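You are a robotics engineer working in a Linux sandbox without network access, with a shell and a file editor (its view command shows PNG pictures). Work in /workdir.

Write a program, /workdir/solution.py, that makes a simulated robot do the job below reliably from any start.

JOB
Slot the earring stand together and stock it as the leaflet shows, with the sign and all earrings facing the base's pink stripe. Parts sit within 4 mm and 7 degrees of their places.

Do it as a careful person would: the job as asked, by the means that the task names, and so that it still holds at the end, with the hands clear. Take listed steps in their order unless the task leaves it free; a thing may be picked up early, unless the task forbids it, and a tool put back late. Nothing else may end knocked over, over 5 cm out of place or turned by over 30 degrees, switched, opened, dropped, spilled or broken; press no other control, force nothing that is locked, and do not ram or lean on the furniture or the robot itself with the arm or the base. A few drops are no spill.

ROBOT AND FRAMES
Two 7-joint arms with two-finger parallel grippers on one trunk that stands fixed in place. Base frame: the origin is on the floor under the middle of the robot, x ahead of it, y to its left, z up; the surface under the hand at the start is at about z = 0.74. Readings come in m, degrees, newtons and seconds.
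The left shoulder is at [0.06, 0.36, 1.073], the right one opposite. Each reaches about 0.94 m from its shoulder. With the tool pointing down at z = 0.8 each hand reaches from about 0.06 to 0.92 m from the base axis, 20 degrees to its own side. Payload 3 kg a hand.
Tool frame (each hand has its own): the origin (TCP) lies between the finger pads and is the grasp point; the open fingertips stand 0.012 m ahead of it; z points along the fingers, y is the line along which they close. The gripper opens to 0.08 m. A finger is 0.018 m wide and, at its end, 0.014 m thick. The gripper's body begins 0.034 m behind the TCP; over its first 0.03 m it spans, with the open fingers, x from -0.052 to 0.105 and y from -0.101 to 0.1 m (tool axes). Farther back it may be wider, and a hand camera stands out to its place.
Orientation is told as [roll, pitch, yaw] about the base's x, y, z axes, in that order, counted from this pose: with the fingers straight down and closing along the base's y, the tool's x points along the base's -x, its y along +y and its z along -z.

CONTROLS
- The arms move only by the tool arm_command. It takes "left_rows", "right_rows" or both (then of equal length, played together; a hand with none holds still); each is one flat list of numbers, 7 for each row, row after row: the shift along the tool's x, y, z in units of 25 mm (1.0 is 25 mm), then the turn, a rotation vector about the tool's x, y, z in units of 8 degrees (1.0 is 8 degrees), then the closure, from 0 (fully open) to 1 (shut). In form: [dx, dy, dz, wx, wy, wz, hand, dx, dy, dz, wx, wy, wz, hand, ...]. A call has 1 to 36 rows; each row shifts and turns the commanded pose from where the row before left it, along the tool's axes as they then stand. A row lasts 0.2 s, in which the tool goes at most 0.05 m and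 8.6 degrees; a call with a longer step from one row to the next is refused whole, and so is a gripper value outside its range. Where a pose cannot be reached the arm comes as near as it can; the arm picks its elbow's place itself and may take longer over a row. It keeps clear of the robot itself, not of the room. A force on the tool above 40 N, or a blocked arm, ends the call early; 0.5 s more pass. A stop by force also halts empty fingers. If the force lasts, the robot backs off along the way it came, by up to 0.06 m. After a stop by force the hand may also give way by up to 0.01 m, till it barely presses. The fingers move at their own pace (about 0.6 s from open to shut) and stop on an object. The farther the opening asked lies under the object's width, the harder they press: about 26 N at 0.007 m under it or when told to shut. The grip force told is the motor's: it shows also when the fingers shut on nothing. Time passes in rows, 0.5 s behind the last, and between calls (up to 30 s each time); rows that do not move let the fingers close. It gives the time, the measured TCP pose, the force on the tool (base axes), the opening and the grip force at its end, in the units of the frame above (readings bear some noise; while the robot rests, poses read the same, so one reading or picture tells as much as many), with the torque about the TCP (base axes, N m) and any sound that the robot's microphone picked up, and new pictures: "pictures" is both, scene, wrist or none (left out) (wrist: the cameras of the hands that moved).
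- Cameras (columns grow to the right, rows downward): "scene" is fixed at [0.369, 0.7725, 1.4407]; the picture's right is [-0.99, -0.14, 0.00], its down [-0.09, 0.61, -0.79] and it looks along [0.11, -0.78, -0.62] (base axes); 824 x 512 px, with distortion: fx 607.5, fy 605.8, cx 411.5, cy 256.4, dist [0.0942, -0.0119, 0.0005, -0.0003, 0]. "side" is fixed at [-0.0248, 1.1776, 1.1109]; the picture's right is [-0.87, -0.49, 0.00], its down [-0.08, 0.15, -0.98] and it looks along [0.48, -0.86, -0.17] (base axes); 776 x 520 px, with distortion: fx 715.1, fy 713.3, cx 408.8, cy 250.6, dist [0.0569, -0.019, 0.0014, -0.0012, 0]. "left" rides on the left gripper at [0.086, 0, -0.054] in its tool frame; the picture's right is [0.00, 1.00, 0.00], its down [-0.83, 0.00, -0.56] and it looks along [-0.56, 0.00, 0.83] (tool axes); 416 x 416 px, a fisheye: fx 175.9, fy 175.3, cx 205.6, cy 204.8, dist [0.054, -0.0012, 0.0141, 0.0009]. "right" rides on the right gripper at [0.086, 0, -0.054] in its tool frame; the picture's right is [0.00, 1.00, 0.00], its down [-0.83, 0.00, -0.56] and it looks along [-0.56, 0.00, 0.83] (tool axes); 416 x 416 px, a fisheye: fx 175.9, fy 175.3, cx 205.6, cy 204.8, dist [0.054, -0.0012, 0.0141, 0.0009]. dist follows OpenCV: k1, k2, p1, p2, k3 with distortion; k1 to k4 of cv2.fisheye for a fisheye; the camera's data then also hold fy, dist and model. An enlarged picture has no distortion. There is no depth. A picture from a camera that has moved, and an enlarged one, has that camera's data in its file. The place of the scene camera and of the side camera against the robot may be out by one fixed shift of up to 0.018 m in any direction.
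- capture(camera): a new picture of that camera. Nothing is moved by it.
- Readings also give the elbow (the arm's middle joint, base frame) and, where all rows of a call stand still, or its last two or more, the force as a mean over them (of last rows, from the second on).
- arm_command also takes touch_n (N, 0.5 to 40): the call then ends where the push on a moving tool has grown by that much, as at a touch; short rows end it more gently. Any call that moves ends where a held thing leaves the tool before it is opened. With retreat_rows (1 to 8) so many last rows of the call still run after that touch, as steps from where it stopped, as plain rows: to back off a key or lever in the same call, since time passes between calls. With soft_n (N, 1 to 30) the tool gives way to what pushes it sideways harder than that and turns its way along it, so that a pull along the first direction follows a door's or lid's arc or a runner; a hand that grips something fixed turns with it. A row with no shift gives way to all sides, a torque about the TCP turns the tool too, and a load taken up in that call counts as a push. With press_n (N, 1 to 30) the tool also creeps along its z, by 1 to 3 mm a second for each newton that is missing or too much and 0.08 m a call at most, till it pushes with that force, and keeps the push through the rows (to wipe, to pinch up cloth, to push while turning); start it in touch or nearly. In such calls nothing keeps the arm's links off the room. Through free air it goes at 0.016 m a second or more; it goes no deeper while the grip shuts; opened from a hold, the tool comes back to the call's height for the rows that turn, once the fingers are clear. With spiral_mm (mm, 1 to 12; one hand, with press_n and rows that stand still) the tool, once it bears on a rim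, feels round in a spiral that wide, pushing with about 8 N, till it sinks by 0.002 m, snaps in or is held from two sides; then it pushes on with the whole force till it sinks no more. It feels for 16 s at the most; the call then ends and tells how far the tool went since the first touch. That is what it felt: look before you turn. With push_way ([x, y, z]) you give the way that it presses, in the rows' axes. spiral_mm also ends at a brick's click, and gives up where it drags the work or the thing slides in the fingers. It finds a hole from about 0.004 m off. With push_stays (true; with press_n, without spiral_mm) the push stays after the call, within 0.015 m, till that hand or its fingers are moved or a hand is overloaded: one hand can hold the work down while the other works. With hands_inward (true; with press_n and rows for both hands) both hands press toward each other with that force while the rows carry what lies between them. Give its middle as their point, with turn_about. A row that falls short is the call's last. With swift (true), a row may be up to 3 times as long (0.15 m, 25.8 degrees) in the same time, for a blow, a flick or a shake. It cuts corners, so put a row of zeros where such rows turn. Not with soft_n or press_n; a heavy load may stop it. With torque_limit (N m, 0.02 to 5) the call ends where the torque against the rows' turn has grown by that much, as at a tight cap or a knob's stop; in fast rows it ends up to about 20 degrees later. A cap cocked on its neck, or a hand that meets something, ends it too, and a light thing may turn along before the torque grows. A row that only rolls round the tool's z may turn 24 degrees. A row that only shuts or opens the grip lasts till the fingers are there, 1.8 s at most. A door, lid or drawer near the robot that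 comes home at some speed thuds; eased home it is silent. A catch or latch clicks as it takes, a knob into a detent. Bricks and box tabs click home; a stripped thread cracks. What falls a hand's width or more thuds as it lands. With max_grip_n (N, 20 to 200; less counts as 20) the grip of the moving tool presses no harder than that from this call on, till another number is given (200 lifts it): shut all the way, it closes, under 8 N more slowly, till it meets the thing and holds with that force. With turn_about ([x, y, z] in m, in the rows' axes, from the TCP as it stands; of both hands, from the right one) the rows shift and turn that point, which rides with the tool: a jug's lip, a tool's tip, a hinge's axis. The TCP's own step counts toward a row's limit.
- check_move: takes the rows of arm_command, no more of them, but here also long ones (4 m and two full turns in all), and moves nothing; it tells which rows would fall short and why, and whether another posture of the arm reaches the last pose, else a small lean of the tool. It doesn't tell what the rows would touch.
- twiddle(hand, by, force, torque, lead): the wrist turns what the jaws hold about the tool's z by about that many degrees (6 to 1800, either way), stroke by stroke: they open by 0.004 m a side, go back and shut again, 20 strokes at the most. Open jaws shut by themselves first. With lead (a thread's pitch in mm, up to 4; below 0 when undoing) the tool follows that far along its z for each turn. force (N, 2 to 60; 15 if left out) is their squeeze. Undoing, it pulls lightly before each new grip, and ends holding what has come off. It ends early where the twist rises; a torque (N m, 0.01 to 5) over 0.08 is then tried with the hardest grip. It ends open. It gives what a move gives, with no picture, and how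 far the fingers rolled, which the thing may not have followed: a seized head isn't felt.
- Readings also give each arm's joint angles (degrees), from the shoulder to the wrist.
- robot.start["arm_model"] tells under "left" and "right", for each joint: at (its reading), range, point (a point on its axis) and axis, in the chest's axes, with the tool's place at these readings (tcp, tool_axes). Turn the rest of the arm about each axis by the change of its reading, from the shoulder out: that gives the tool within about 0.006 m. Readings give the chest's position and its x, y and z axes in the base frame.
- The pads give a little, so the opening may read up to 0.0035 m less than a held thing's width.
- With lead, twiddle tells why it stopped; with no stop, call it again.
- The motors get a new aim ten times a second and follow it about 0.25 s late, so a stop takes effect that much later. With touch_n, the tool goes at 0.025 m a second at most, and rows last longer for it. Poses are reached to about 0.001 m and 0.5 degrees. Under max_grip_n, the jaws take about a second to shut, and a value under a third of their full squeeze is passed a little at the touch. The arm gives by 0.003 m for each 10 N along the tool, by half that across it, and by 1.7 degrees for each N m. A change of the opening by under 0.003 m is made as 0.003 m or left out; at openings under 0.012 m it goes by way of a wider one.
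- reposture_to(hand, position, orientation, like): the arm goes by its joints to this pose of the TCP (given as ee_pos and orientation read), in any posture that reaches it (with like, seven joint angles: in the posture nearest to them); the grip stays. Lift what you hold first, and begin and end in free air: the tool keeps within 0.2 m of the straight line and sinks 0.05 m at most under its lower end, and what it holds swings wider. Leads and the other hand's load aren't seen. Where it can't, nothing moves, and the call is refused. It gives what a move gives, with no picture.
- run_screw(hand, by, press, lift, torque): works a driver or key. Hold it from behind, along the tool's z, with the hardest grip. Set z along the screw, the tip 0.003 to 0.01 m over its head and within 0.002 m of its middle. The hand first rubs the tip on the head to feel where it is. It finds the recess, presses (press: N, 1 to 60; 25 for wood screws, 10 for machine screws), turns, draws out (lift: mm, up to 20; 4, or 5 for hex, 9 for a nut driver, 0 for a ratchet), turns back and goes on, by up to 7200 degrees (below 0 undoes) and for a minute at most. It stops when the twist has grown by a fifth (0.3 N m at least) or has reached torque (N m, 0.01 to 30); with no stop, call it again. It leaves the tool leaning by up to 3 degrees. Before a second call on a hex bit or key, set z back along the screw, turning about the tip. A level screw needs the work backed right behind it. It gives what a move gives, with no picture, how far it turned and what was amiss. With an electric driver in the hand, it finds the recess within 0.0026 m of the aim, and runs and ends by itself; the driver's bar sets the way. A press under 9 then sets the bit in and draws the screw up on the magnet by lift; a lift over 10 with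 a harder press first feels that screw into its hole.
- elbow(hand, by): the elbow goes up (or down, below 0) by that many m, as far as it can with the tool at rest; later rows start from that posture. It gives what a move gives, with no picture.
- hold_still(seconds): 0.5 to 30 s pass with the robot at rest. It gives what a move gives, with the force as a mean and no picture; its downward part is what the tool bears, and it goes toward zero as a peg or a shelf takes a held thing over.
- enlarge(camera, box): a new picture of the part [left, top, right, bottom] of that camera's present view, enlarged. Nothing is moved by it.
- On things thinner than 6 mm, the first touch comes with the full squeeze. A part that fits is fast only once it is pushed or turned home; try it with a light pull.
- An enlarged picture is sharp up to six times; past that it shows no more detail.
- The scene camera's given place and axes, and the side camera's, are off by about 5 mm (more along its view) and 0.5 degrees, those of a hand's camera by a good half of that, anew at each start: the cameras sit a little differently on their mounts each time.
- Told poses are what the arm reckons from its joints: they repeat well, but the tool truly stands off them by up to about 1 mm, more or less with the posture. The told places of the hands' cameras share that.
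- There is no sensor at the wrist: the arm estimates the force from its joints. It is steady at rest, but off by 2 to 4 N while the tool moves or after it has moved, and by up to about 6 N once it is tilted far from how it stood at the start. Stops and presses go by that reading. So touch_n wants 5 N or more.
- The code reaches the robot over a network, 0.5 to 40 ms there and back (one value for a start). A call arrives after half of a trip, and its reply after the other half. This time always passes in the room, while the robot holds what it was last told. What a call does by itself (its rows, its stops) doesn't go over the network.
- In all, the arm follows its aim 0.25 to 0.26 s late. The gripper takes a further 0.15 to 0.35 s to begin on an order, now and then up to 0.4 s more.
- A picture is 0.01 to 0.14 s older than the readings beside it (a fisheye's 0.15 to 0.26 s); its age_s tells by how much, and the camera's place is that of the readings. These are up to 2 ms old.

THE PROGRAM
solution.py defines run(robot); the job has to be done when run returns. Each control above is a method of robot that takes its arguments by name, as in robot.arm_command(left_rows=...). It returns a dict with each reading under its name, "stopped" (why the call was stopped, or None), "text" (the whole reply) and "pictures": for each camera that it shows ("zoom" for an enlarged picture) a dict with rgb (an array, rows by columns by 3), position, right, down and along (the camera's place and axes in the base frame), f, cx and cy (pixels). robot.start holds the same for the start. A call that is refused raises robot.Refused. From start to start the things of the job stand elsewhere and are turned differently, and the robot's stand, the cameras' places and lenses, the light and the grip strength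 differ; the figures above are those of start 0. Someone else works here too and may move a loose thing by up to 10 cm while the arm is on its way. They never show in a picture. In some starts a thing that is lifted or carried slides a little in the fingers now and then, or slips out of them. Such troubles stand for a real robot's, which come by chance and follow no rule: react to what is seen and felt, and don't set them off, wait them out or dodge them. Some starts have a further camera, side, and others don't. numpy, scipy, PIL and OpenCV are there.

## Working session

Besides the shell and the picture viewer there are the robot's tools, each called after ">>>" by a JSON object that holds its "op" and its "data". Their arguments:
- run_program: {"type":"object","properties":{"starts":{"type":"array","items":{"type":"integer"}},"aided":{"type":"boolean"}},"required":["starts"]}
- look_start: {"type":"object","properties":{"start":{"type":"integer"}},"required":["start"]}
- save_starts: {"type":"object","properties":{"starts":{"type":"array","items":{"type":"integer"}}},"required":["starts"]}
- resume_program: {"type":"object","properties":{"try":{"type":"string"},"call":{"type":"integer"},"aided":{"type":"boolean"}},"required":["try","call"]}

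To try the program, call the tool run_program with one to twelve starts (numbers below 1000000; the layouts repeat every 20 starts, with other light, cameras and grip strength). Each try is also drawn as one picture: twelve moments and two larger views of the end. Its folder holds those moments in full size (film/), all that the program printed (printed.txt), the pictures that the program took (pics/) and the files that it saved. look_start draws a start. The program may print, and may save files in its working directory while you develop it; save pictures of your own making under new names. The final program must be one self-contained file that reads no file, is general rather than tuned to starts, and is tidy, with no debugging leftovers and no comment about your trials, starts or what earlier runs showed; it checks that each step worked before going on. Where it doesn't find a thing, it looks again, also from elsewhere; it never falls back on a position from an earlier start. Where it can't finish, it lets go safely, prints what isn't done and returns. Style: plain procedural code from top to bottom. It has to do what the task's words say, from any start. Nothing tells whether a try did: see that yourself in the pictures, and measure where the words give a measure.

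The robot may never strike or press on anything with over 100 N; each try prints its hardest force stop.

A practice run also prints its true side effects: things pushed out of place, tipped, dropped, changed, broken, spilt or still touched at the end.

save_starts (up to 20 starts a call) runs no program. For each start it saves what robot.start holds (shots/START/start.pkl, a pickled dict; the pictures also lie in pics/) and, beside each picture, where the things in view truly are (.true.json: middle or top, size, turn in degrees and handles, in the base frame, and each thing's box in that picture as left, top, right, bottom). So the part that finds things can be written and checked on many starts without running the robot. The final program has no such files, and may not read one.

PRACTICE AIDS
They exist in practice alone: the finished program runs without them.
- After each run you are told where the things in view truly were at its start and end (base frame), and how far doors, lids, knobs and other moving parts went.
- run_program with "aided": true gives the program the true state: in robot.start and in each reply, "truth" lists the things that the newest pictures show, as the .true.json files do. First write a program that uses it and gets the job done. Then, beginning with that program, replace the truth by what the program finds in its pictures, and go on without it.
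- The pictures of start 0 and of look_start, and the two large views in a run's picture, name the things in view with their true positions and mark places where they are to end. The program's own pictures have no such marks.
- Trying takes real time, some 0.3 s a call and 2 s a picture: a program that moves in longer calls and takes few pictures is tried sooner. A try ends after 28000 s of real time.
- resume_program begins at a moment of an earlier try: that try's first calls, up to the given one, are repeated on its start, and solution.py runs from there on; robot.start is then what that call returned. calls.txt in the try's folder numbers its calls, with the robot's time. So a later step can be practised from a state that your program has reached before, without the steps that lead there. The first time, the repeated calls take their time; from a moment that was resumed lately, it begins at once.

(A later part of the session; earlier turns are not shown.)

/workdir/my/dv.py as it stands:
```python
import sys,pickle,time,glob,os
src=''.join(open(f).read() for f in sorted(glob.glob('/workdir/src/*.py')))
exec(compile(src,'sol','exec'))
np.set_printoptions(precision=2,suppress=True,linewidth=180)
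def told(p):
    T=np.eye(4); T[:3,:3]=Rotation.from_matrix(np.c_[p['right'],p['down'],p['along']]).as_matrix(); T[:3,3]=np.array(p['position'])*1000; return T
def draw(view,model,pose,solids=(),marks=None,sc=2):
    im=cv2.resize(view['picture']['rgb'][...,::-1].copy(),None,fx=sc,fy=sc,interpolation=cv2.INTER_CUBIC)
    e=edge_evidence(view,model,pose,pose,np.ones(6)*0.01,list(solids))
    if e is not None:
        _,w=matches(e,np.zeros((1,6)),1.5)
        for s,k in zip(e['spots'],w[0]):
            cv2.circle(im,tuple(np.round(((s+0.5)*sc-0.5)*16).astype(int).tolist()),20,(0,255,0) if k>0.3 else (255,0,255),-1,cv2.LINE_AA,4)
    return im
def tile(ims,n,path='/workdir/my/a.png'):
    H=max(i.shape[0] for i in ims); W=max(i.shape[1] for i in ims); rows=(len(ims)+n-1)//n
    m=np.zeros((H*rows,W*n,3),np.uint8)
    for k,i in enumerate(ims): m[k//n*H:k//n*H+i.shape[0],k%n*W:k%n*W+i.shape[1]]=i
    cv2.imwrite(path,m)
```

```bash
cd /workdir && cat src/b_fit.py src/b_search.py; cat my/dev.py my/build.sh my/e8.py my/sub.py; ls my; ls
```

```text
# ---------------------------------------------------------------- fitting shapes to pictures

def pixels(picture, points):
    """Where points, given in the camera's axes, show in its picture."""
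    x, y, z = points[..., 0], points[..., 1], points[..., 2]
    if picture.get('model') == 'fisheye':
        radius = np.maximum(np.hypot(x, y), 1e-9)
        angle = np.arctan2(radius, z)
        scale = angle * np.polyval(np.r_[picture['dist'][::-1], 1], angle ** 2) / radius
    else:
        scale = 1 / np.maximum(z, 1e-3)
    return np.stack([picture['cx'] + picture['f'] * scale * x,
                     picture['cy'] + picture.get('fy', picture['f']) * scale * y], -1)


def project(view, points):
    return pixels(view['picture'], apply(inv(view['place']), points))


def in_picture(view, spots, border=4):
    picture = view['picture']
    height, width = picture['rgb'].shape[:2]
    inside = np.all((spots > border) & (spots < np.array([width, height]) - 1 - border), axis=-1)
    if picture.get('model') == 'fisheye':
        inside &= norm(spots - [picture['cx'], picture['cy']], axis=-1) < width / 2 - border - 4
    return inside


def hidden(eye, points, solids, grow):
    """Which points lie behind one of the solids (pose, blocks), each grown by so much."""
    behind = np.zeros(len(points), bool)
    for pose, blocks in solids:
        blocks = np.asarray(blocks, float)
        start = apply(inv(pose), eye)
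        rays = (apply(inv(pose), points) - start)[:, None] + 1e-9
        low, high = (blocks[:, 0::2] - grow - start) / rays, (blocks[:, 1::2] + grow - start) / rays
        enter, leave = np.minimum(low, high).max(2), np.maximum(low, high).min(2)
        behind |= ((enter < leave) & (enter < 1) & (leave > 0)).any(1)
    return behind


def edge_candidates(picture, spots, normals, reach):
    """Offsets along the normals at which the picture has an edge, and how distinct each is (0 to 1)."""
    offsets = np.arange(-reach - 3, reach + 3.01, 0.5)
    along = normals[:, ::-1] * [-1, 1]
    image = picture['rgb'].astype(np.float32)
    colour = 0
    for aside in (-1.0, 0.0, 1.0):
        at = ((spots + aside * along)[:, None] + offsets[:, None] * normals[:, None]).astype(np.float32)
        colour = colour + cv2.remap(image, at[..., 0], at[..., 1], cv2.INTER_CUBIC, borderMode=cv2.BORDER_REPLICATE)
    slope = norm(gaussian_filter1d(colour * 2 / 3, 1.5, axis=1, order=1), axis=2)[:, 5:-5]
    before, middle, after = slope[:, :-2], slope[:, 1:-1], slope[:, 2:]
    strength = np.where((middle > before) & (middle >= after), middle ** 2 / (middle ** 2 + 5.0 ** 2), 0)
    place = offsets[6:-6] + 0.25 * (before - after) / np.minimum(before - 2 * middle + after, -1e-6)
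    best = np.argsort(-strength, axis=1)[:, :2 + int(reach // 5)]
    strength = np.take_along_axis(strength, best, 1)
    return np.where(strength > 0.1, np.take_along_axis(place, best, 1), 1e3), strength


def edge_evidence(view, model, pose, pivot, spread, solids):
    """For the model's edge points in sight: their pixels, normals, motion per unit of spread, and nearby edges."""
    points, ways = apply(pose, model['points']), model['ways'] @ pose[:3, :3].T
    eye = view['place'][:3, 3]
    spots = project(view, points)
    along = project(view, points + 0.01 * ways) - spots
    seen = in_picture(view, spots) & (norm(np.cross(ways, points - eye), axis=1) > 0.25 * norm(points - eye, axis=1))
    seen &= ~hidden(eye, points, solids_of(model, pose), -0.03) & ~hidden(eye, points, view['solids'] + solids, 0)
    if 'known' in view:
        seen[seen] = ~view['known'][tuple(np.round(spots[seen]).astype(int).T[::-1])]
    if not seen.any():
        return None
    points, spots = points[seen], spots[seen]
    normals = along[seen][:, ::-1] * [1, -1] / norm(along[seen], axis=1)[:, None]
    motion = np.stack([((project(view, apply(pivot @ frame(*step) @ inv(pivot), points)) - spots) * normals).sum(1)
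                       for step in np.diag(spread) * 0.01], 1) * 100
    reach = int(np.clip(2.5 * np.percentile(norm(motion, axis=1), 90), 3, 40))
    offsets, strength = edge_candidates(view['picture'], spots, normals, reach)
    spare = ((0, 0), (0, 10 - offsets.shape[1]))
    return {'points': model['points'][seen], 'spots': spots, 'normals': normals, 'motion': motion,
            'offsets': np.pad(offsets, spare, constant_values=1e3), 'strength': np.pad(strength, spare)}


def matches(evidence, moves, tolerance):
    """For each trial move: each point's best edge offset, and how well it agrees."""
    miss = evidence['offsets'] - (moves @ evidence['motion'].T)[..., None].astype(np.float32)
    agreement = evidence['strength'] * np.maximum(1 - (miss / tolerance) ** 2, 0) ** 2
    best = agreement.argmax(2)
    return evidence['offsets'][np.arange(best.shape[1]), best], agreement.max(2)


def fit(views, model, pose, spread, solids=(), pivot=None):
    """The pose at which the model's edges best match the views, and the share of them that match.

    spread holds the uncertainty of the given pose along and about the axes of the pivot (by default its own).
    """
    pivot = pose if pivot is None else pivot
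    spread = np.asarray(spread, float)
    chance = np.random.default_rng(0)
    move, fitted = np.zeros(6), pose
    for stage in range(3):
        parts = [edge_evidence(view, model, fitted, pivot, spread, list(solids)) for view in views]
        if sum(len(part['spots']) for part in parts if part) < 3:
            return {'pose': pose, 'support': 0.0, 'count': 0, 'marks': []}
        evidence = {key: np.concatenate([part[key] for part in parts if part]) for key in ('motion', 'offsets', 'strength')}
        used = (evidence['strength'] > 0).any(0)
        used[0] = True
        for key in ('offsets', 'strength'):
            evidence[key] = evidence[key][:, used].astype(np.float32)
        motion = evidence['motion']
        if stage == 0:
            trials = chance.normal(size=(800, 6)) * chance.uniform(0.2, 1.3, (800, 1))
            coarse = np.clip(np.median(norm(motion, axis=1)) / 2, 3, 10)
            trials = trials[np.argsort(-matches(evidence, trials, coarse)[1].sum(1))[:40]]
            tolerances = np.geomspace(coarse, 1.5, 7)
        elif stage == 1:
            loose = np.linalg.cholesky(inv(motion.T @ motion / 25 ** 2 + np.eye(6)))
            trials = chance.normal(size=(40, 6)) @ loose.T
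            tolerances = np.geomspace(4, 1.5, 6)
        else:
            trials, tolerances = np.zeros((0, 6)), [1.5, 1.2, 1.2]
        trials = np.r_[trials, np.zeros((1, 6))]
        for tolerance in tolerances:
            offsets, weights = matches(evidence, trials, tolerance)
            weighted = weights[:, None] * motion.T * (2 / tolerance) ** 2
            pull = weighted @ np.where(weights > 0, offsets, 0)[..., None] - move[:, None]
            trials = np.linalg.solve(weighted @ motion + np.eye(6), pull)[..., 0]
        offsets, weights = matches(evidence, trials, 1.5)
        best = np.argmax(weights.sum(1) - 0.5 * ((trials + move) ** 2).sum(1))
        move = move + trials[best]
        fitted = pivot @ frame(*move * spread) @ inv(pivot) @ pose
    marks, first = [], 0
    for view, part in zip(views, parts):
        if part:
            rows = slice(first, first + len(part['spots']))
            good = weights[best, rows] > 0.3
            found = part['spots'] + offsets[best, rows, None] * part['normals']
            marks.append((view, part['points'][good], found[good], part['normals'][good]))
            first = rows.stop
    telling = motion[:, :3][:, spread[:3] > 0] ** 2 + 1e-9
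    weakest = (weights[best] @ telling / telling.sum(0)).min()
    return {'pose': fitted, 'support': float(np.sqrt(weights[best].mean() * weakest)), 'count': len(motion), 'marks': marks}


def fit_widely(views, model, pose, spread, solids=(), pivot=None, factors=(1, 2.5)):
    """Like fit, but also tries farther afield, and takes such a result where it is clearly better."""
    fits = [fit(views, model, pose, np.multiply(spread, factor), solids, pivot) for factor in factors]
    return fits[int(np.argmax([found['support'] - 0.05 * index for index, found in enumerate(fits)]))]
def edge_field(views, xs, ys, level):
    """The edges that the views show on a level plane, with their doubled direction in two channels."""
    grid = np.stack(np.meshgrid(xs, ys, [level]), -1)[:, :, 0]
    field, count = 0, 0
    for view in views:
        spots = project(view, grid).astype(np.float32)
        image = cv2.GaussianBlur(view['picture']['rgb'].astype(np.float32), (0, 0), 0.7)
        along_y, along_x = np.gradient(cv2.remap(image, spots[..., 0], spots[..., 1], cv2.INTER_LINEAR), axis=(0, 1))
        slope, inside = ((along_x + 1j * along_y) ** 2).sum(2), in_picture(view, spots)
        field, count = field + inside * slope / (abs(slope) + 10 ** 2), count + inside
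    field = field / np.maximum(count, 1)
    return cv2.GaussianBlur(np.dstack([field.real, field.imag]).astype(np.float32), (0, 0), 1)


def search(views, model, height, area, yaws, count):
    """The level poses at this height, in an area (x0, x1, y0, y1) and a range of yaws, that suit the views best."""
    cell = 2.5
    points, ways = model['points'], model['ways']
    used = (abs(ways[:, 2]) < 0.1) & ~hidden(np.array([0, -2000.0, 5000]), points, model['solids'], -0.03)
    points, ways = points[used], ways[used, 0] + 1j * ways[used, 1]
    half = int(norm(points[:, :2], axis=1).max() / cell) + 1
    xs, ys = (np.arange(low - half * cell, high + half * cell, cell) for low, high in np.reshape(area, (2, 2)))
    levels = np.round(points[:, 2] / 2) * 2
    fields = {level: edge_field(views, xs, ys, height + level) for level in set(levels) if (levels == level).mean() > 0.06}
    peaks = []
    for yaw in np.arange(*yaws, 2.5):
        turn, score = np.exp(1j * np.radians(yaw)), 0
        for level, field in fields.items():
            spots = (points[:, 0] + 1j * points[:, 1])[levels == level] * turn / cell + half * (1 + 1j)
            stencil = np.zeros((2 * half + 1, 2 * half + 1), np.complex64)
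            np.add.at(stencil, (np.round(spots.imag).astype(int), np.round(spots.real).astype(int)),
                      -(ways[levels == level] * turn) ** 2)
            score = score + cv2.matchTemplate(field, np.dstack([stencil.real, stencil.imag]), cv2.TM_CCORR)
        rows, columns = np.nonzero((score == cv2.dilate(score, np.ones((9, 9)))) & (score > 0.6 * score.max()))
        peaks += [(score[j, i], xs[i + half], ys[j + half], yaw) for j, i in zip(rows, columns)]
    best = []
    for score, x, y, yaw in sorted(peaks, reverse=True):
        if all(np.hypot(x - a, y - b) + 2 * abs(wrap(yaw - c)) > 20 for a, b, c in best):
            best.append((x, y, yaw))
            if len(best) == count:
                break
    return [frame(x, y, height, rz=yaw) for x, y, yaw in best]


def known_edges(view, things):
    """The pixels of a view that the edges of these things, or the print on them, account for."""
    mask = np.zeros(view['picture']['rgb'].shape[:2], np.uint8)
    for thing in things:
        points = outline(thing)
        points = points[apply(inv(view['place']), points)[:, 2] > 20]
        spots = np.round(np.clip(project(view, points), -2000, 2000)).astype(np.int32)
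        if thing['kind'] in ('leaflet', 'card') and len(spots):
            cv2.fillConvexPoly(mask, cv2.convexHull(spots), 1)
        for spot in spots[~hidden(view['place'][:3, 3], points, solids_around(), -0.5)]:
            cv2.circle(mask, spot.tolist(), 4, 1, -1)
    return mask > 0


def fresh_edges(view, things):
    """The picture's edges with their doubled direction in two channels, faded where they are accounted for."""
    image = cv2.GaussianBlur(view['picture']['rgb'].astype(np.float32), (0, 0), 0.7)
    down, right = np.gradient(image, axis=(0, 1))
    slope = ((right + 1j * down) ** 2).sum(2)
    field = slope / (abs(slope) + 6 ** 2) * np.where(known_edges(view, things), 0.15, 1)
    return np.pad(np.dstack([field.real, field.imag]), ((1, 1), (1, 1), (0, 0))).astype(np.float32)


def edge_scores(view, field, points, ways, turns, spots):
    """How well edge points with these directions suit the view's edges, for each of many turns and positions."""
    back, picture = inv(view['place']), view['picture']
    turned = (back[:3, :3] @ turns).astype(np.float32)
    x, y, z = (turned @ points.T + apply(back, spots).astype(np.float32)[..., None]).transpose(1, 0, 2)
    dx, dy, dz = (turned @ ways.T).transpose(1, 0, 2)
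    z = np.maximum(z, 1)
    along = ((dx * z - x * dz) + 1j * (dy * z - y * dz)) ** 2
    rows = np.clip(picture['cy'] + picture['f'] * y / z + 1.5, 0, field.shape[0] - 1).astype(int)
    columns = np.clip(picture['cx'] + picture['f'] * x / z + 1.5, 0, field.shape[1] - 1).astype(int)
    return -(field[rows, columns] * along.conj() / (abs(along) + 0.1 * z * z)).real.mean(1)


def rummage(views, model, point, reach, things):
    """Likely poses of a part that may lie in any way around a point, among these things: the best of many guesses, varied."""
    chance, fields, count = state['chance'], [fresh_edges(view, things) for view in views], 240000
    picked = chance.permutation(len(model['points']))
    points, ways = (model['points'] - model['middle'])[picked].astype(np.float32), model['ways'][picked].astype(np.float32)

    def scores(turns, spots, blur, used):
        total = 0
        for view, field in zip(views, fields):
            field = cv2.GaussianBlur(field, (0, 0), blur).view(np.complex64)[..., 0]
            total = total + np.concatenate([edge_scores(view, field, points[:used], ways[:used], turns[k:k + 5000], spots[k:k + 5000])
                                            for k in range(0, len(spots), 5000)])
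        return total - (spots[:, 2] + lowest(turns) < TABLE - 5)

    def lowest(turns):
        return (turns[:, 2] @ points[:100].T).min(1)

    turns = (Rotation.from_rotvec(chance.uniform(0, 2 * np.pi, (count, 1)) * (0, 0, 1))
             * Rotation.from_rotvec(chance.normal(size=(count, 3)) * chance.uniform(0, 0.5, (count, 1)))
             * Rotation.create_group('O')[chance.integers(24, size=count)]).as_matrix()
    spots = np.c_[point[:2] + chance.normal(size=(count, 2)) * reach / 2, TABLE - lowest(turns) + chance.exponential(20, count)]
    spots[::5, 2] += chance.uniform(0, 190, count // 5)
    score = scores(turns, spots, 6, 40)
    for keep, blur in ((2000, 6), (1200, 5), (700, 4), (450, 3), (300, 3), (200, 2), (150, 2), (100, 1.3), (60, 1.3), (10, 1.3)):
        order, tries = np.argsort(-score)[:3 * keep + 30], min(int(9000 / keep) + 8, 80)
        cells = np.round(np.c_[spots[order] / 20, turns[order].reshape(-1, 9) * 2])
        best = order[np.sort(np.unique(cells + 0, axis=0, return_index=True)[1])][:keep]
        size = blur * chance.uniform(0.1, 1.2, (len(best), tries, 1)) * (np.arange(tries) > 0)[:, None]
        moves = (chance.normal(size=(len(best), tries, 6)) * size).reshape(-1, 6)
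        turns = Rotation.from_rotvec(moves[:, 3:] * (0.015, 0.015, 0.01)).as_matrix() @ turns[best].repeat(tries, 0)
        spots = spots[best].repeat(tries, 0) + moves[:, :3]
        score = scores(turns, spots, blur, 120)
        best = score.reshape(-1, tries).argmax(1) + np.arange(len(best)) * tries
        turns, spots, score = turns[best], spots[best], score[best]
    return [np.r_[np.c_[turn, spot - turn @ model['middle']], [(0, 0, 0, 1)]] for turn, spot in zip(turns, spots)]


def colours_at(views, points):
    """The colour of each point, as a mean over the views that show it."""
    total, count = 1e-3, 1e-3
    for view in views:
        spots = project(view, points.reshape(len(points), -1, 3)).astype(np.float32)
        inside = in_picture(view, spots)[..., None]
        total = total + inside * cv2.remap(view['picture']['rgb'], spots[..., 0], spots[..., 1], cv2.INTER_LINEAR)
        count = count + inside
    return (total / count).reshape(points.shape)


def pinkness(views, strip, solids=()):
    """Above 0 if the strip along this pose's x, facing its z, shows pink; below 0 if not; 0 if it is out of sight."""
    points, colours = apply(strip, [(x, y, 0) for x in range(-60, 61, 10) for y in (-2, 2)]), []
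    for view in views:
        eye = view['place'][:3, 3]
        if unit(apply(inv(strip), eye))[2] > 0.15:
            seen = in_picture(view, project(view, points)) & ~hidden(eye, points, view['solids'] + list(solids), 0)
            colours += list(colours_at([view], points)[seen])
    if len(colours) < 6:
        return 0
    red, green, blue = np.transpose(colours) + 1
    return np.percentile(np.log(red * blue / green ** 2), 70) - 0.2


import pickle
np.set_printoptions(precision=2, suppress=True, linewidth=170)
LOG = []
say = print


def print(*a):
    with open('debug.txt', 'a') as f:
        say(*a, file=f)
    if str(a[0]).startswith(('TROUBLE', 'Stopped', 'NOT', 'again', 'The hands')):
        say(*a)


def track(hand):
    e = state['readings'][hand + '_elbow']
    with open('track.txt', 'a') as f:
        say(state['readings']['time'], hand, six(tool(hand) @ DOWN).round(1), e, state['readings'][hand + '_joint angles'], np.round(posture(hand, tool(hand))), file=f)
    if abs(e[1]) > 0.42:
        print('WIDE', hand, e, six(tool(hand) @ DOWN))



def note(tag, views, model, found, prior=None, pivot=None):
    pivot = prior if pivot is None else pivot
    change = np.r_[found['pose'][:3, 3], yaw_of(found['pose'])] if prior is None else six(inv(pivot) @ found['pose'] @ inv(prior) @ pivot)
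    print(' ', len(LOG), tag, round(found['support'], 2), change)
    LOG.append({'tag': tag, 'views': views, 'model': model, 'pose': found['pose'], 'prior': prior, 'pivot': pivot,
                'support': found['support'], 'truth': state['readings'].get('truth'), 'time': state['readings']['time']})


def save(name='state', log=True):
    if log:
        pickle.dump(LOG, open('log.pkl', 'wb'))
    print('SAVE', name, state['readings']['time'])
    pickle.dump({k: v for k, v in state.items() if k != 'robot'}, open(name + '.pkl', 'wb'))


def from_truth(truth):
    things = []
    for t in truth:
        pose = frame(*np.array(t['centre']) * 1000, rz=t['yaw'])
        n = t['name']
        for name, kind, model, off in (('stand base', 'base', BASE, frame(z=10)), ('stepped side', 'side', SIDE, frame(0, -9, -81.5)),
                                       ('card rail', 'rail', RAIL, frame(z=7.5)), ('header sign', 'sign', SIGN, frame(z=-26)),
                                       ('display card', 'card', CARD, frame(z=-29))):
            if name in n:
                things.append({**make(kind, model), 'pose': pose @ off, 'colour': n.split()[0] if kind == 'card' else None, 'tilt': t['tilt']})
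    return things


def compare(truth):
    for t in from_truth(truth):
        m = min([x for x in state['things'] if x['kind'] == t['kind']], key=lambda x: norm(x['pose'][:3, 3] - t['pose'][:3, 3]))
        d = np.r_[apply(inv(t['pose']), m['pose'][:3, 3]), wrap(yaw_of(m['pose']) - yaw_of(t['pose'])), lean_of(m['pose']), t['tilt']]
        if t['kind'] == 'rail':
            d[3] = (d[3] + 90) % 180 - 90
        print('CMP', t['kind'], d, 'BADCOLOUR' if m['colour'] != t['colour'] else '')


def restore(robot, path):
    state.update(pickle.load(open(path, 'rb')))
    state['robot'] = robot
    state['readings'].update(robot.start)
#!/bin/bash
# my/build.sh [dev files...]
cd /workdir
python3 - "$@" <<'P'
import sys,glob
parts=[open(f).read().strip('\n') for f in sorted(glob.glob('src/*.py'))+sys.argv[1:]]
open('solution.py','w').write('\n\n\n'.join(parts)+'\n')
P
python3 -c "import ast;ast.parse(open('/workdir/solution.py').read())" && wc -l solution.py
import glob
plain_steps = leaflet_steps


def run(robot):
    for f in sorted(glob.glob('/workdir/runs/%s/*.pkl' % FROM)):
        if 'log' not in f:
            r = pickle.load(open(f, 'rb'))['readings']
            if abs(r['time'] - robot.start['time']) < 0.06 and norm(np.subtract(r['left_ee_pos'], robot.start['left_ee_pos'])) < 0.004:
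                break
    else:
        raise RuntimeError('no state')
    say('from', f)
    restore(robot, f)
    steps = plain_steps()[len(parts_on(stand())):LAST]
    first = 'trouble' in f
    try:
        while steps:
            if first:
                first = False
                back_away()
                from_any_vantage(survey_again)
                find_lost(steps[0][3])
            fit_part(*steps[0][1:])
            steps.pop(0)
            save('state%d' % len(steps), False)
    except Trouble as trouble:
        print('Stopped, because %s. Not done: %s.' % (trouble, ', '.join(step[0] for step in steps)))
    finally:
        save()
    leave()
def sub(path, *pairs):
    s=open(path).read()
    for a,b in zip(pairs[::2],pairs[1::2]):
        assert a in s, (path,a)
        s=s.replace(a,b)
    open(path,'w').write(s)
def between(path, a, b, new):
    s=open(path).read()
    i=s.index(a); j=s.index(b,i) if b else len(s)
    open(path,'w').write(s[:i]+new+s[j:])
a.png
b.png
build.sh
c.png
core.py
dev.py
drop.py
dv.py
e1.py
e2.py
e3.py
e4.py
e5.py
e6.py
e7.py
e8.py
e9.py
ed1.py
ed2.py
ed3.py
ed4.py
explib.py
f1.py
f2.py
f3.py
from.py
h0.py
h1.py
h2.py
h3.py
h4.py
h5.py
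hunt.py
k1.py
kin.py
m1.py
m2.py
mont.py
o1.py
o2.py
o3.py
o3.txt
o3c.txt
own.pkl
p1.py
p2.py
p3.py
q1.py
q2.py
q3.py
q4.py
q5.py
r1.py
r2.py
r3.py
r4.py
rect.py
s1.py
scenes0.png
scenes18.png
scenes9.png
show.py
src_017
src_019
src_022
st.py
sub.py
summ.py
t1.py
t2.py
t3.py
tr.py
true118.pkl
v1.py
v2.py
v3.py
v4.py
v5.py
v6.py
v7.py
v8.py
my
pics
runs
shots
solution.py
src
start0
```

```bash
cd /workdir; ls runs | tail -12; grep -n "" runs/029_start133/debug.txt | sed -n '/state6/,/state3/p' | cut -c1-200
```

```text
023_start103
024_start111
025_start118
026_start107
027_start107
028_start107
029_start123
029_start126
029_start128
029_start131
029_start133
029_start138
135:SAVE state6 454.8
136:PLAN right card 0.51 [  0.   0.  55.   0.  -0. 180.] 1.5 454.8 
137:  67 take 0.86 [-0.07 -2.31 -0.2  -2.07 -0.12 -0.02]
138:gap 1.6 [ 0.31  0.1   0.93 -0.1   0.   -0.14] [-0.7, 0.3, -1.1]
139:  68 own 0.69 0.79 [-0.57  0.16  0.14  0.05  0.12 -0.01]
140:  69 stand 0.81 [-0.3   0.22 -0.09  0.11 -0.05 -0.11]
141:  70 rail 0.9 [ 0.24  0.03  0.01  0.   -0.   -0.02]
142:lean 17.0 settled [-0.06  0.18 -0.06 -0.12 -0.15 -0.14] [0.3, 0.5, -0.8]
143:down False 2.6 [ 0.06 -0.18 -0.23 -0.12 -0.15 -0.14] [-0.2, 1.7, 1.6] 475.6
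144:  71 stand 0.72 [0.15 0.31 0.05 0.02 0.02 0.04]
145:  72 after 0.82 [-0.14 -0.12  0.16  3.76 -0.55 -0.31]
146:SAVE state5 482.2
147:PLAN right card 0.51 [  0.   0.  55.   0.  -0. 180.] 1.5 482.2 
148:  73 take 0.89 [-0.11 -2.01 -0.14 -2.05 -0.09  0.03]
149:gap 1.6 [ 0.25 -0.25  0.28  0.2   0.1  -0.19] [-1.0, 0.9, 0.1]
150:  74 own 0.68 0.91 [-0.09  0.23  0.    0.06  0.02  0.12]
151:  75 stand 0.78 [-0.1   0.22 -0.23 -0.02 -0.02 -0.08]
152:  76 rail 0.83 [ 0.2   0.   -0.02 -0.01 -0.   -0.03]
153:lean 18.0 settled [-0.09  0.16 -0.05  0.19  0.01  0.22] [1.1, 1.4, 0.2]
154:down False 2.5 [ 0.76  0.53  1.89  0.19 -0.02  0.12] [-0.4, -0.5, 4.1] 507.5
155:MISS
156:  77 own 0.64 0.75 [-1.97 -0.14  1.26 -0.07 -0.61  0.04]
157:  78 stand 0.8 [-0.06 -0.1   0.24 -0.02 -0.01  0.03]
158:  79 rail 0.82 [ 0.14 -0.11 -0.01 -0.   -0.   -0.07]
159:lean 17.0 settled [ 0.04  0.01 -0.    0.04 -0.07  0.3 ] [-0.2, 0.1, 0.9]
160:down False 2.6 [ 0.4   0.33  1.02  0.04 -0.23  0.45] [-1.4, 0.8, 5.4] 514.8
161:STOP right stopped in row 3 (right hand): the held thing left the tool; the commanded pose is now the [463.26 -84.49 899.88  -2.14 -30.23 173.45] 519.0 5.1000000000000005
162:TROUBLE the arm was stopped
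163:SAVE trouble80 519.0
164:  80 recognise 0.65 [514.28 -78.99 759.74  -3.8 ]
165:  81 refine 0.67 [ 0.01 -0.02 -0.2  -0.    0.05 -0.02]
166:  82 recognise 0.62 [ 582.98 -330.3   755.67  -89.8 ]
167:  83 refine 0.66 [-0.68 -0.46  0.74 -0.07  0.01 -0.21]
168:SAVE state4 534.0
169:PLAN right card 0.57 [  0.   0.  55.   0.  -0. 180.] 1.5 534.0 
170:  84 take 0.85 [-0.47 -2.74 -0.2  -2.04 -0.1  -0.15]
171:gap 1.6 [ 0.02 -0.03  0.    0.1  -0.1   0.25] [0.3, 0.1, 0.7]
172:  85 own 0.65 0.86 [-0.29  0.17 -0.22  0.04  0.07  0.02]
173:  86 stand 0.68 [-0.37 -0.31  0.12 -0.13 -0.05  0.12]
174:  87 rail 0.87 [ 0.07 -0.37  0.02 -0.    0.   -0.04]
175:lean 18.0 settled [ 0.11 -0.13  0.04 -0.04 -0.1   0.01] [0.7, 1.4, 0.3]
176:down False 2.5 [ 0.32 -0.24 -0.02 -0.04 -0.1   0.01] [-1.2, 0.8, 0.4] 561.3
177:  88 stand 0.52 [ 0.61 -0.05  0.1   0.06  0.03  0.11]
178:  89 after 0.86 [ 0.36 -0.08 -0.04  3.86 -0.53 -0.34]
179:SAVE state3 568.2
```

```bash
cd /workdir && cat my/show.py my/tr.py my/st.py; for s in 131 138; do echo == $s; grep -n -B12 -A6 "TROUBLE" runs/029_start$s/debug.txt | cut -c1-220; done
```

```text
exec(open('/workdir/my/dv.py').read())
run=glob.glob('/workdir/runs/'+sys.argv[1].replace(':','_start').zfill(3)+('' if ':' in sys.argv[1] else '_*'))[0]
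L=pickle.load(open(run+'/log.pkl','rb'))
n=int(sys.argv[2]); sc=float(sys.argv[3]); ims=[]
for a in sys.argv[4:]:
    l=L[int(a.rstrip('r'))]
    for v in l['views']:
        if a.endswith('r') or l.get('model') is None: im=cv2.resize(v['picture']['rgb'][...,::-1].copy(),None,fx=sc,fy=sc,interpolation=cv2.INTER_CUBIC)
        else: im=draw(v,l['model'],l['pose'],sc=sc)
        cv2.putText(im,a+' '+l['tag']+' %.2f'%l.get('support',0),(4,14),0,0.5,(0,255,255),1); ims.append(im)
tile(ims,n)
import sys,pickle,glob
run=glob.glob('/workdir/runs/'+sys.argv[1].replace(':','_start'))[0]
L=pickle.load(open(run+'/log.pkl','rb'))
for i in sys.argv[3:]:
    l=L[int(i)]
    print(i,l['tag'],l['time'],[(t['name'][:9],[round(c*1000) for c in t['centre']],t['yaw'],t['tilt']) for t in l['truth'] if any(k in t['name'] for k in sys.argv[2].split(','))])
import sys,re,glob
for d in sorted(glob.glob('/workdir/runs/%s_*'%sys.argv[1])):
    k='';out=[];n=0;wide=0;lo={}
    for l in open(d+'/debug.txt'):
        if l.startswith('PLAN'):
            k=l.split()[2]; n+=1
            if 'HANDOVER' in l: out.append('HANDOVER '+k)
        m=re.match(r'\s+(\d+) own (\S+) (\S+) \[(.*)\]',l)
        if m:
            v=[float(x) for x in m.group(4).split()]
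            if abs(v[2])>1.6 or abs(v[0])>1.2 or abs(v[4])>1.2 or float(m.group(3))<0.45 or float(m.group(2))<0.45: out.append('%s#%s %s/%s x%.1f z%.1f t%.1f'%(k,m.group(1),m.group(2),m.group(3),v[0],v[2],v[4]))
        m=re.match(r'\s+(\d+) (take|after|stand|refine|recognise|hunt|leaflet|cal) (?:\w+ lean \d+ )?(\S+) ',l)
        if m: lo[m.group(2)]=min(lo.get(m.group(2),(9,0)),(float(m.group(3)),m.group(1)))
        if l.startswith('MISS'): out.append('MISS '+k)
        if l.startswith('SHORT'): out.append('SHORT '+k)
        if l.startswith('   settle 7'): out.append('UNSETTLED')
        if l.startswith(('TROUBLE','INJECT')): out.append(l.strip()[:50]+' (%d)'%n)
        if l.startswith('WIDE right'): wide=min(wide,float(l.split(',')[1]))
    print(d.split('_')[-1],wide,' | '.join(out),'\n     low:',' '.join('%s %.2f#%s'%(a,*b) for a,b in lo.items() if b[0]<0.6))
== 131
56-  29 own 1.00 0.92 [-0.41  0.   -0.89 -0.01 -0.29 -0.14]
57-  30 stand 0.78 [ 0.13  0.44  0.6   0.04 -0.01 -0.11]
58-   settle 4 [-0.25  0.71 -0.34  0.12  0.21  0.01] [ 0.76 -0.29  0.13] [30.2, 31.4, 5.0, 114.0, -26.0, 54.5, -30.4] [0.0, 0.8, -1.1]
59-   settle 5 [-0.1  -0.25  0.28 -0.2  -0.09 -0.18] [-0.22  0.   -0.26] [30.2, 31.2, 5.0, 114.6, -26.2, 53.8, -30.1] [0.0, 2.3, -2.0]
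60-settled [ 0.03  0.23 15.74 -0.25  0.09  0.08]
61-down False [-0.17  0.22  1.08 -0.16  0.19  0.12] [-0.6, 2.9, 1.3] 230.0
62-  31 stand 0.63 [-0.07  0.08 -0.34 -0.02  0.03  0.11]
63-  32 after 0.84 [-0.49 -0.71  2.49  0.56 -0.03  0.05]
64-SAVE state12 234.1
65-PLAN left rail 6.14 [-48.   0.   5.   0.  -0.   0.] 26 234.1 
66-  33 take 0.79 [-0.31  0.57 -0.77 -1.02 -0.13 -0.09]
67-STOP left stopped in row 6 (left hand): the force on the tool changed by as much as was asked; the c [502.5  415.41 781.99   0.31  -0.48 -91.3 ] 245.6 35.7
68:TROUBLE the fingers did not get round the rail
69-SAVE trouble34 245.6
70-  34 recognise 0.77 [485.13  56.76 759.79  95.99]
71-  35 refine 0.78 [-0.07  0.14 -0.17  0.09  0.03 -0.02]
72-  36 recognise 0.59 [ 519.62 -179.93  758.02  -94.07]
73-  37 refine 0.57 [-0.28  0.43  0.7  -0.4   0.07  0.07]
74-  38 recognise 0.59 [566.09 334.31 746.25 -87.65]
== 138
62-gap 25.5 [-0.23 -0.23  0.07  0.2  -0.27 -0.05] [1.2, 1.0, 2.3]
63-  29 own 1.00 0.58 [-0.13 -0.14 -0.65 -0.   -0.08  0.07]
64-  30 stand 0.75 [-1.06  1.57  1.02  0.01  0.07 -0.16]
65-   settle 4 [-0.14  0.09  0.17  0.14 -0.02  0.42] [ 0.11 -0.09 -0.2 ] [57.7, 26.8, 3.7, 122.6, -10.3, 41.7, -18.9] [0.1, -0.9, 0.4]
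66-settled [ 0.09  0.12 15.8  -0.23 -0.02 -0.38]
67-down False [-0.21  0.01  0.4  -0.23 -0.02 -0.28] [0.2, 0.4, 0.5] 219.6
68-  31 stand 0.78 [-0.04 -0.26 -0.22 -0.01  0.03 -0.12]
69-  32 after 0.75 [ 0.24 -0.55  1.11  0.59  0.86  0.05]
70-SAVE state12 223.7
71-PLAN left rail 0.86 [ 0.   0.   0.5  0.  -0.   0. ] 26 223.7 
72-  33 take 0.86 [ 0.    1.03 -0.4  -0.29  0.01  0.05]
73-gap 0.0 [-0.49 -0.13  0.24 -0.17  0.14 -0.05] [-0.1, -0.5, 0.2]
74:TROUBLE the rail was missed
75-SAVE trouble34 240.2
76-WIDE left [0.014, 0.423, 1.3899] [389.28 217.48 985.19  -0.1   -0.39 -29.6 ]
77-WIDE left [-0.0611, 0.4432, 1.365] [ 356.38  229.28 1061.29   -0.1    -0.1     0.2 ]
78-  34 recognise 0.58 [365.77 -97.04 759.05 -88.03]
79-  35 refine 0.64 [-0.06  0.27 -0.82 -0.12 -0.06  0.08]
80-  36 recognise 0.63 [ 421.67 -333.89  757.08  -78.41]
```

```bash
cd /workdir && python3 my/tr.py 029:131 rail 26 28 33 34 40 41 42; python3 my/tr.py 029:138 rail 26 28 33 34 40 41 42; sed -n 74,92p runs/029_start131/debug.txt | cut -c1-200; sed -n 80,96p runs/029_start138/debug.txt | cut -c1-200
```

```text
26 stand 184.1 [('card rail', [360, 376, 759], 68.0, 12), ('card rail', [458, 331, 761], -87.0, 0), ('card rail', [501, 369, 761], 89.0, 0)]
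28 take 202.5 [('card rail', [360, 376, 759], 68.0, 12), ('card rail', [458, 331, 761], -87.0, 0), ('card rail', [501, 369, 761], 89.0, 0)]
33 take 242.4 [('card rail', [531, 62, 787], -84.0, 0), ('card rail', [458, 331, 761], -87.0, 0), ('card rail', [501, 369, 761], 89.0, 0)]
34 recognise 255.0 [('card rail', [531, 62, 787], -84.0, 0), ('card rail', [457, 330, 761], -87.0, 0), ('card rail', [541, 345, 761], 98.0, 0)]
40 hunt rail lean 5 274.8 [('card rail', [531, 62, 787], -84.0, 0), ('card rail', [457, 330, 761], -87.0, 0), ('card rail', [541, 345, 761], 98.0, 0)]
41 take 290.3 [('card rail', [531, 62, 787], -84.0, 0), ('card rail', [457, 330, 761], -87.0, 0), ('card rail', [541, 345, 761], 98.0, 0)]
42 own 1.00 302.1 [('card rail', [531, 62, 787], -84.0, 0), ('card rail', [487, 58, 855], -84.0, 1), ('card rail', [541, 345, 761], 98.0, 0)]
26 stand 181.5 [('card rail', [354, 202, 761], -97.0, 0), ('card rail', [408, 196, 761], -97.0, 0), ('card rail', [463, 190, 761], -97.0, 0)]
28 take 196.3 [('card rail', [354, 202, 761], -97.0, 0), ('card rail', [408, 196, 761], -97.0, 0), ('card rail', [463, 190, 761], -97.0, 0)]
33 take 233.3 [('card rail', [354, 202, 761], -97.0, 0), ('card rail', [321, -99, 787], -88.0, 0), ('card rail', [464, 190, 761], -97.0, 0)]
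34 recognise 250.4 [('card rail', [354, 202, 761], -97.0, 0), ('card rail', [321, -99, 787], -88.0, 0), ('card rail', [401, 199, 761], -95.0, 0)]
40 hunt rail lean 2 275.3 [('card rail', [354, 202, 761], -97.0, 0), ('card rail', [321, -99, 787], -88.0, 0), ('card rail', [401, 199, 761], -95.0, 0)]
41 take 290.8 [('card rail', [354, 202, 761], -97.0, 0), ('card rail', [321, -99, 787], -88.0, 0), ('card rail', [401, 199, 761], -95.0, 0)]
42 own 1.00 302.9 [('card rail', [354, 202, 761], -97.0, 0), ('card rail', [321, -99, 787], -88.0, 0), ('card rail', [363, -98, 854], -88.0, 1)]
  38 recognise 0.59 [566.09 334.31 746.25 -87.65]
  39 refine 0.68 [-0.26  0.45  2.42  0.85 -0.02  0.14]
  merits [(0.83, 486, 172), (0.58, 317, 33), (0.73, 442, 112), (0.61, 420, 54)] 0
  40 hunt rail lean 5 0.83 [540.15 344.   769.67  98.28]
PLAN left rail 1.28 [ 2.18  0.    2.77  0.   12.    0.  ] 26 274.8 
  41 take 0.71 [-0.27 -0.33 -0.19 -3.04 -0.06  0.32]
gap 25.1 [ 0.04  0.39 -0.43  0.14 -0.06  0.28] [-0.7, 0.8, -1.6]
  42 own 1.00 0.78 [-0.16 -0.02 -0.77  0.01 -0.16 -0.19]
  43 stand 0.74 [ 0.79 -0.34 -0.06 -0.05 -0.02 -0.05]
settled [-0.12 -0.28 15.86  0.14  0.18 -0.17]
down False [-0.25  0.23  1.25  0.24 -0.12 -0.19] [-0.2, 0.7, 2.2] 306.7
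  44 stand 0.74 [ 0.01  0.53  0.32 -0.02 -0.   -0.04]
  45 after 0.72 [-0.36  0.34  0.86 -0.68  0.34 -0.19]
SAVE state11 310.7
PLAN left rail 23.24 [104.29   0.     0.86   0.    48.     0.  ] 26 310.7 ('HANDOVER', array([ -1.66,   0.  ,   0.33,   0.  , -12.  ,   0.  ]))
WIDE left [0.2081, 0.4249, 1.3571] [484.52 407.4  822.62 -38.28  13.73  64.43]
WIDE left [0.228, 0.4788, 1.3259] [476.42 473.7  796.32 -44.29  30.73  89.91]
WIDE left [0.257, 0.487, 1.3001] [557.48 484.97 803.6  -44.49  30.96  89.32]
  46 take 0.74 [ 0.24 -0.61 -0.35  2.05  0.08  0.07]
  36 recognise 0.63 [ 421.67 -333.89  757.08  -78.41]
  37 refine 0.55 [-0.52 -1.35  0.06 -0.3  -0.32 -0.07]
  38 recognise 0.57 [515.44 184.77 743.09 -96.55]
  39 refine 0.61 [ 0.17  0.55 -1.78 -0.01 -0.02 -0.08]
WIDE left [-0.025, 0.4519, 1.374] [ 393.56  256.01 1055.05   -0.02    0.32  -30.4 ]
WIDE left [-0.0079, 0.4208, 1.387] [ 429.16  285.61 1047.45   -0.09    0.05  -60.4 ]
WIDE left [0.0238, 0.423, 1.391] [ 464.06  312.31 1041.45   -0.08   -0.39  -90.7 ]
  merits [(0.87, 646, 273), (0.59, 424, 52), (0.85, 502, 188), (0.81, 376, 128)] 0
  40 hunt rail lean 2 0.87 [401.21 199.66 769.3  -95.34]
PLAN left rail 3.26 [48.   0.   0.5  0.  -0.   0. ] 26 275.3 
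  41 take 0.68 [-0.2   0.01 -0.44  1.87  0.02 -0.01]
gap 25.5 [ 0.24 -0.3  -0.31  0.07  0.11  0.15] [1.1, -0.1, 0.3]
  42 own 1.00 0.9 [-0.39 -0.26 -0.47 -0.01 -0.14  0.17]
  43 stand 0.85 [-0.44  0.59 -0.5   0.05 -0.05 -0.38]
   settle 4 [-0.17  0.08  0.3  -0.36  0.1  -0.17] [-0.06 -0.17 -0.22] [46.1, 27.2, 12.7, 118.3, -10.8, 35.7, -21.7] [0.3, -1.5, -0.1]
settled [ 0.19 -0.05 15.78  0.36  0.1   0.17]
down False [-0.13 -0.15  0.9   0.36  0.    0.17] [1.3, 1.3, 2.7] 310.4
```

```bash
cd /workdir && python3 my/show.py 029:131 2 1.2 33 && cp my/a.png my/b.png; python3 my/show.py 029:138 2 1.2 33
```

```text
(no output)
```

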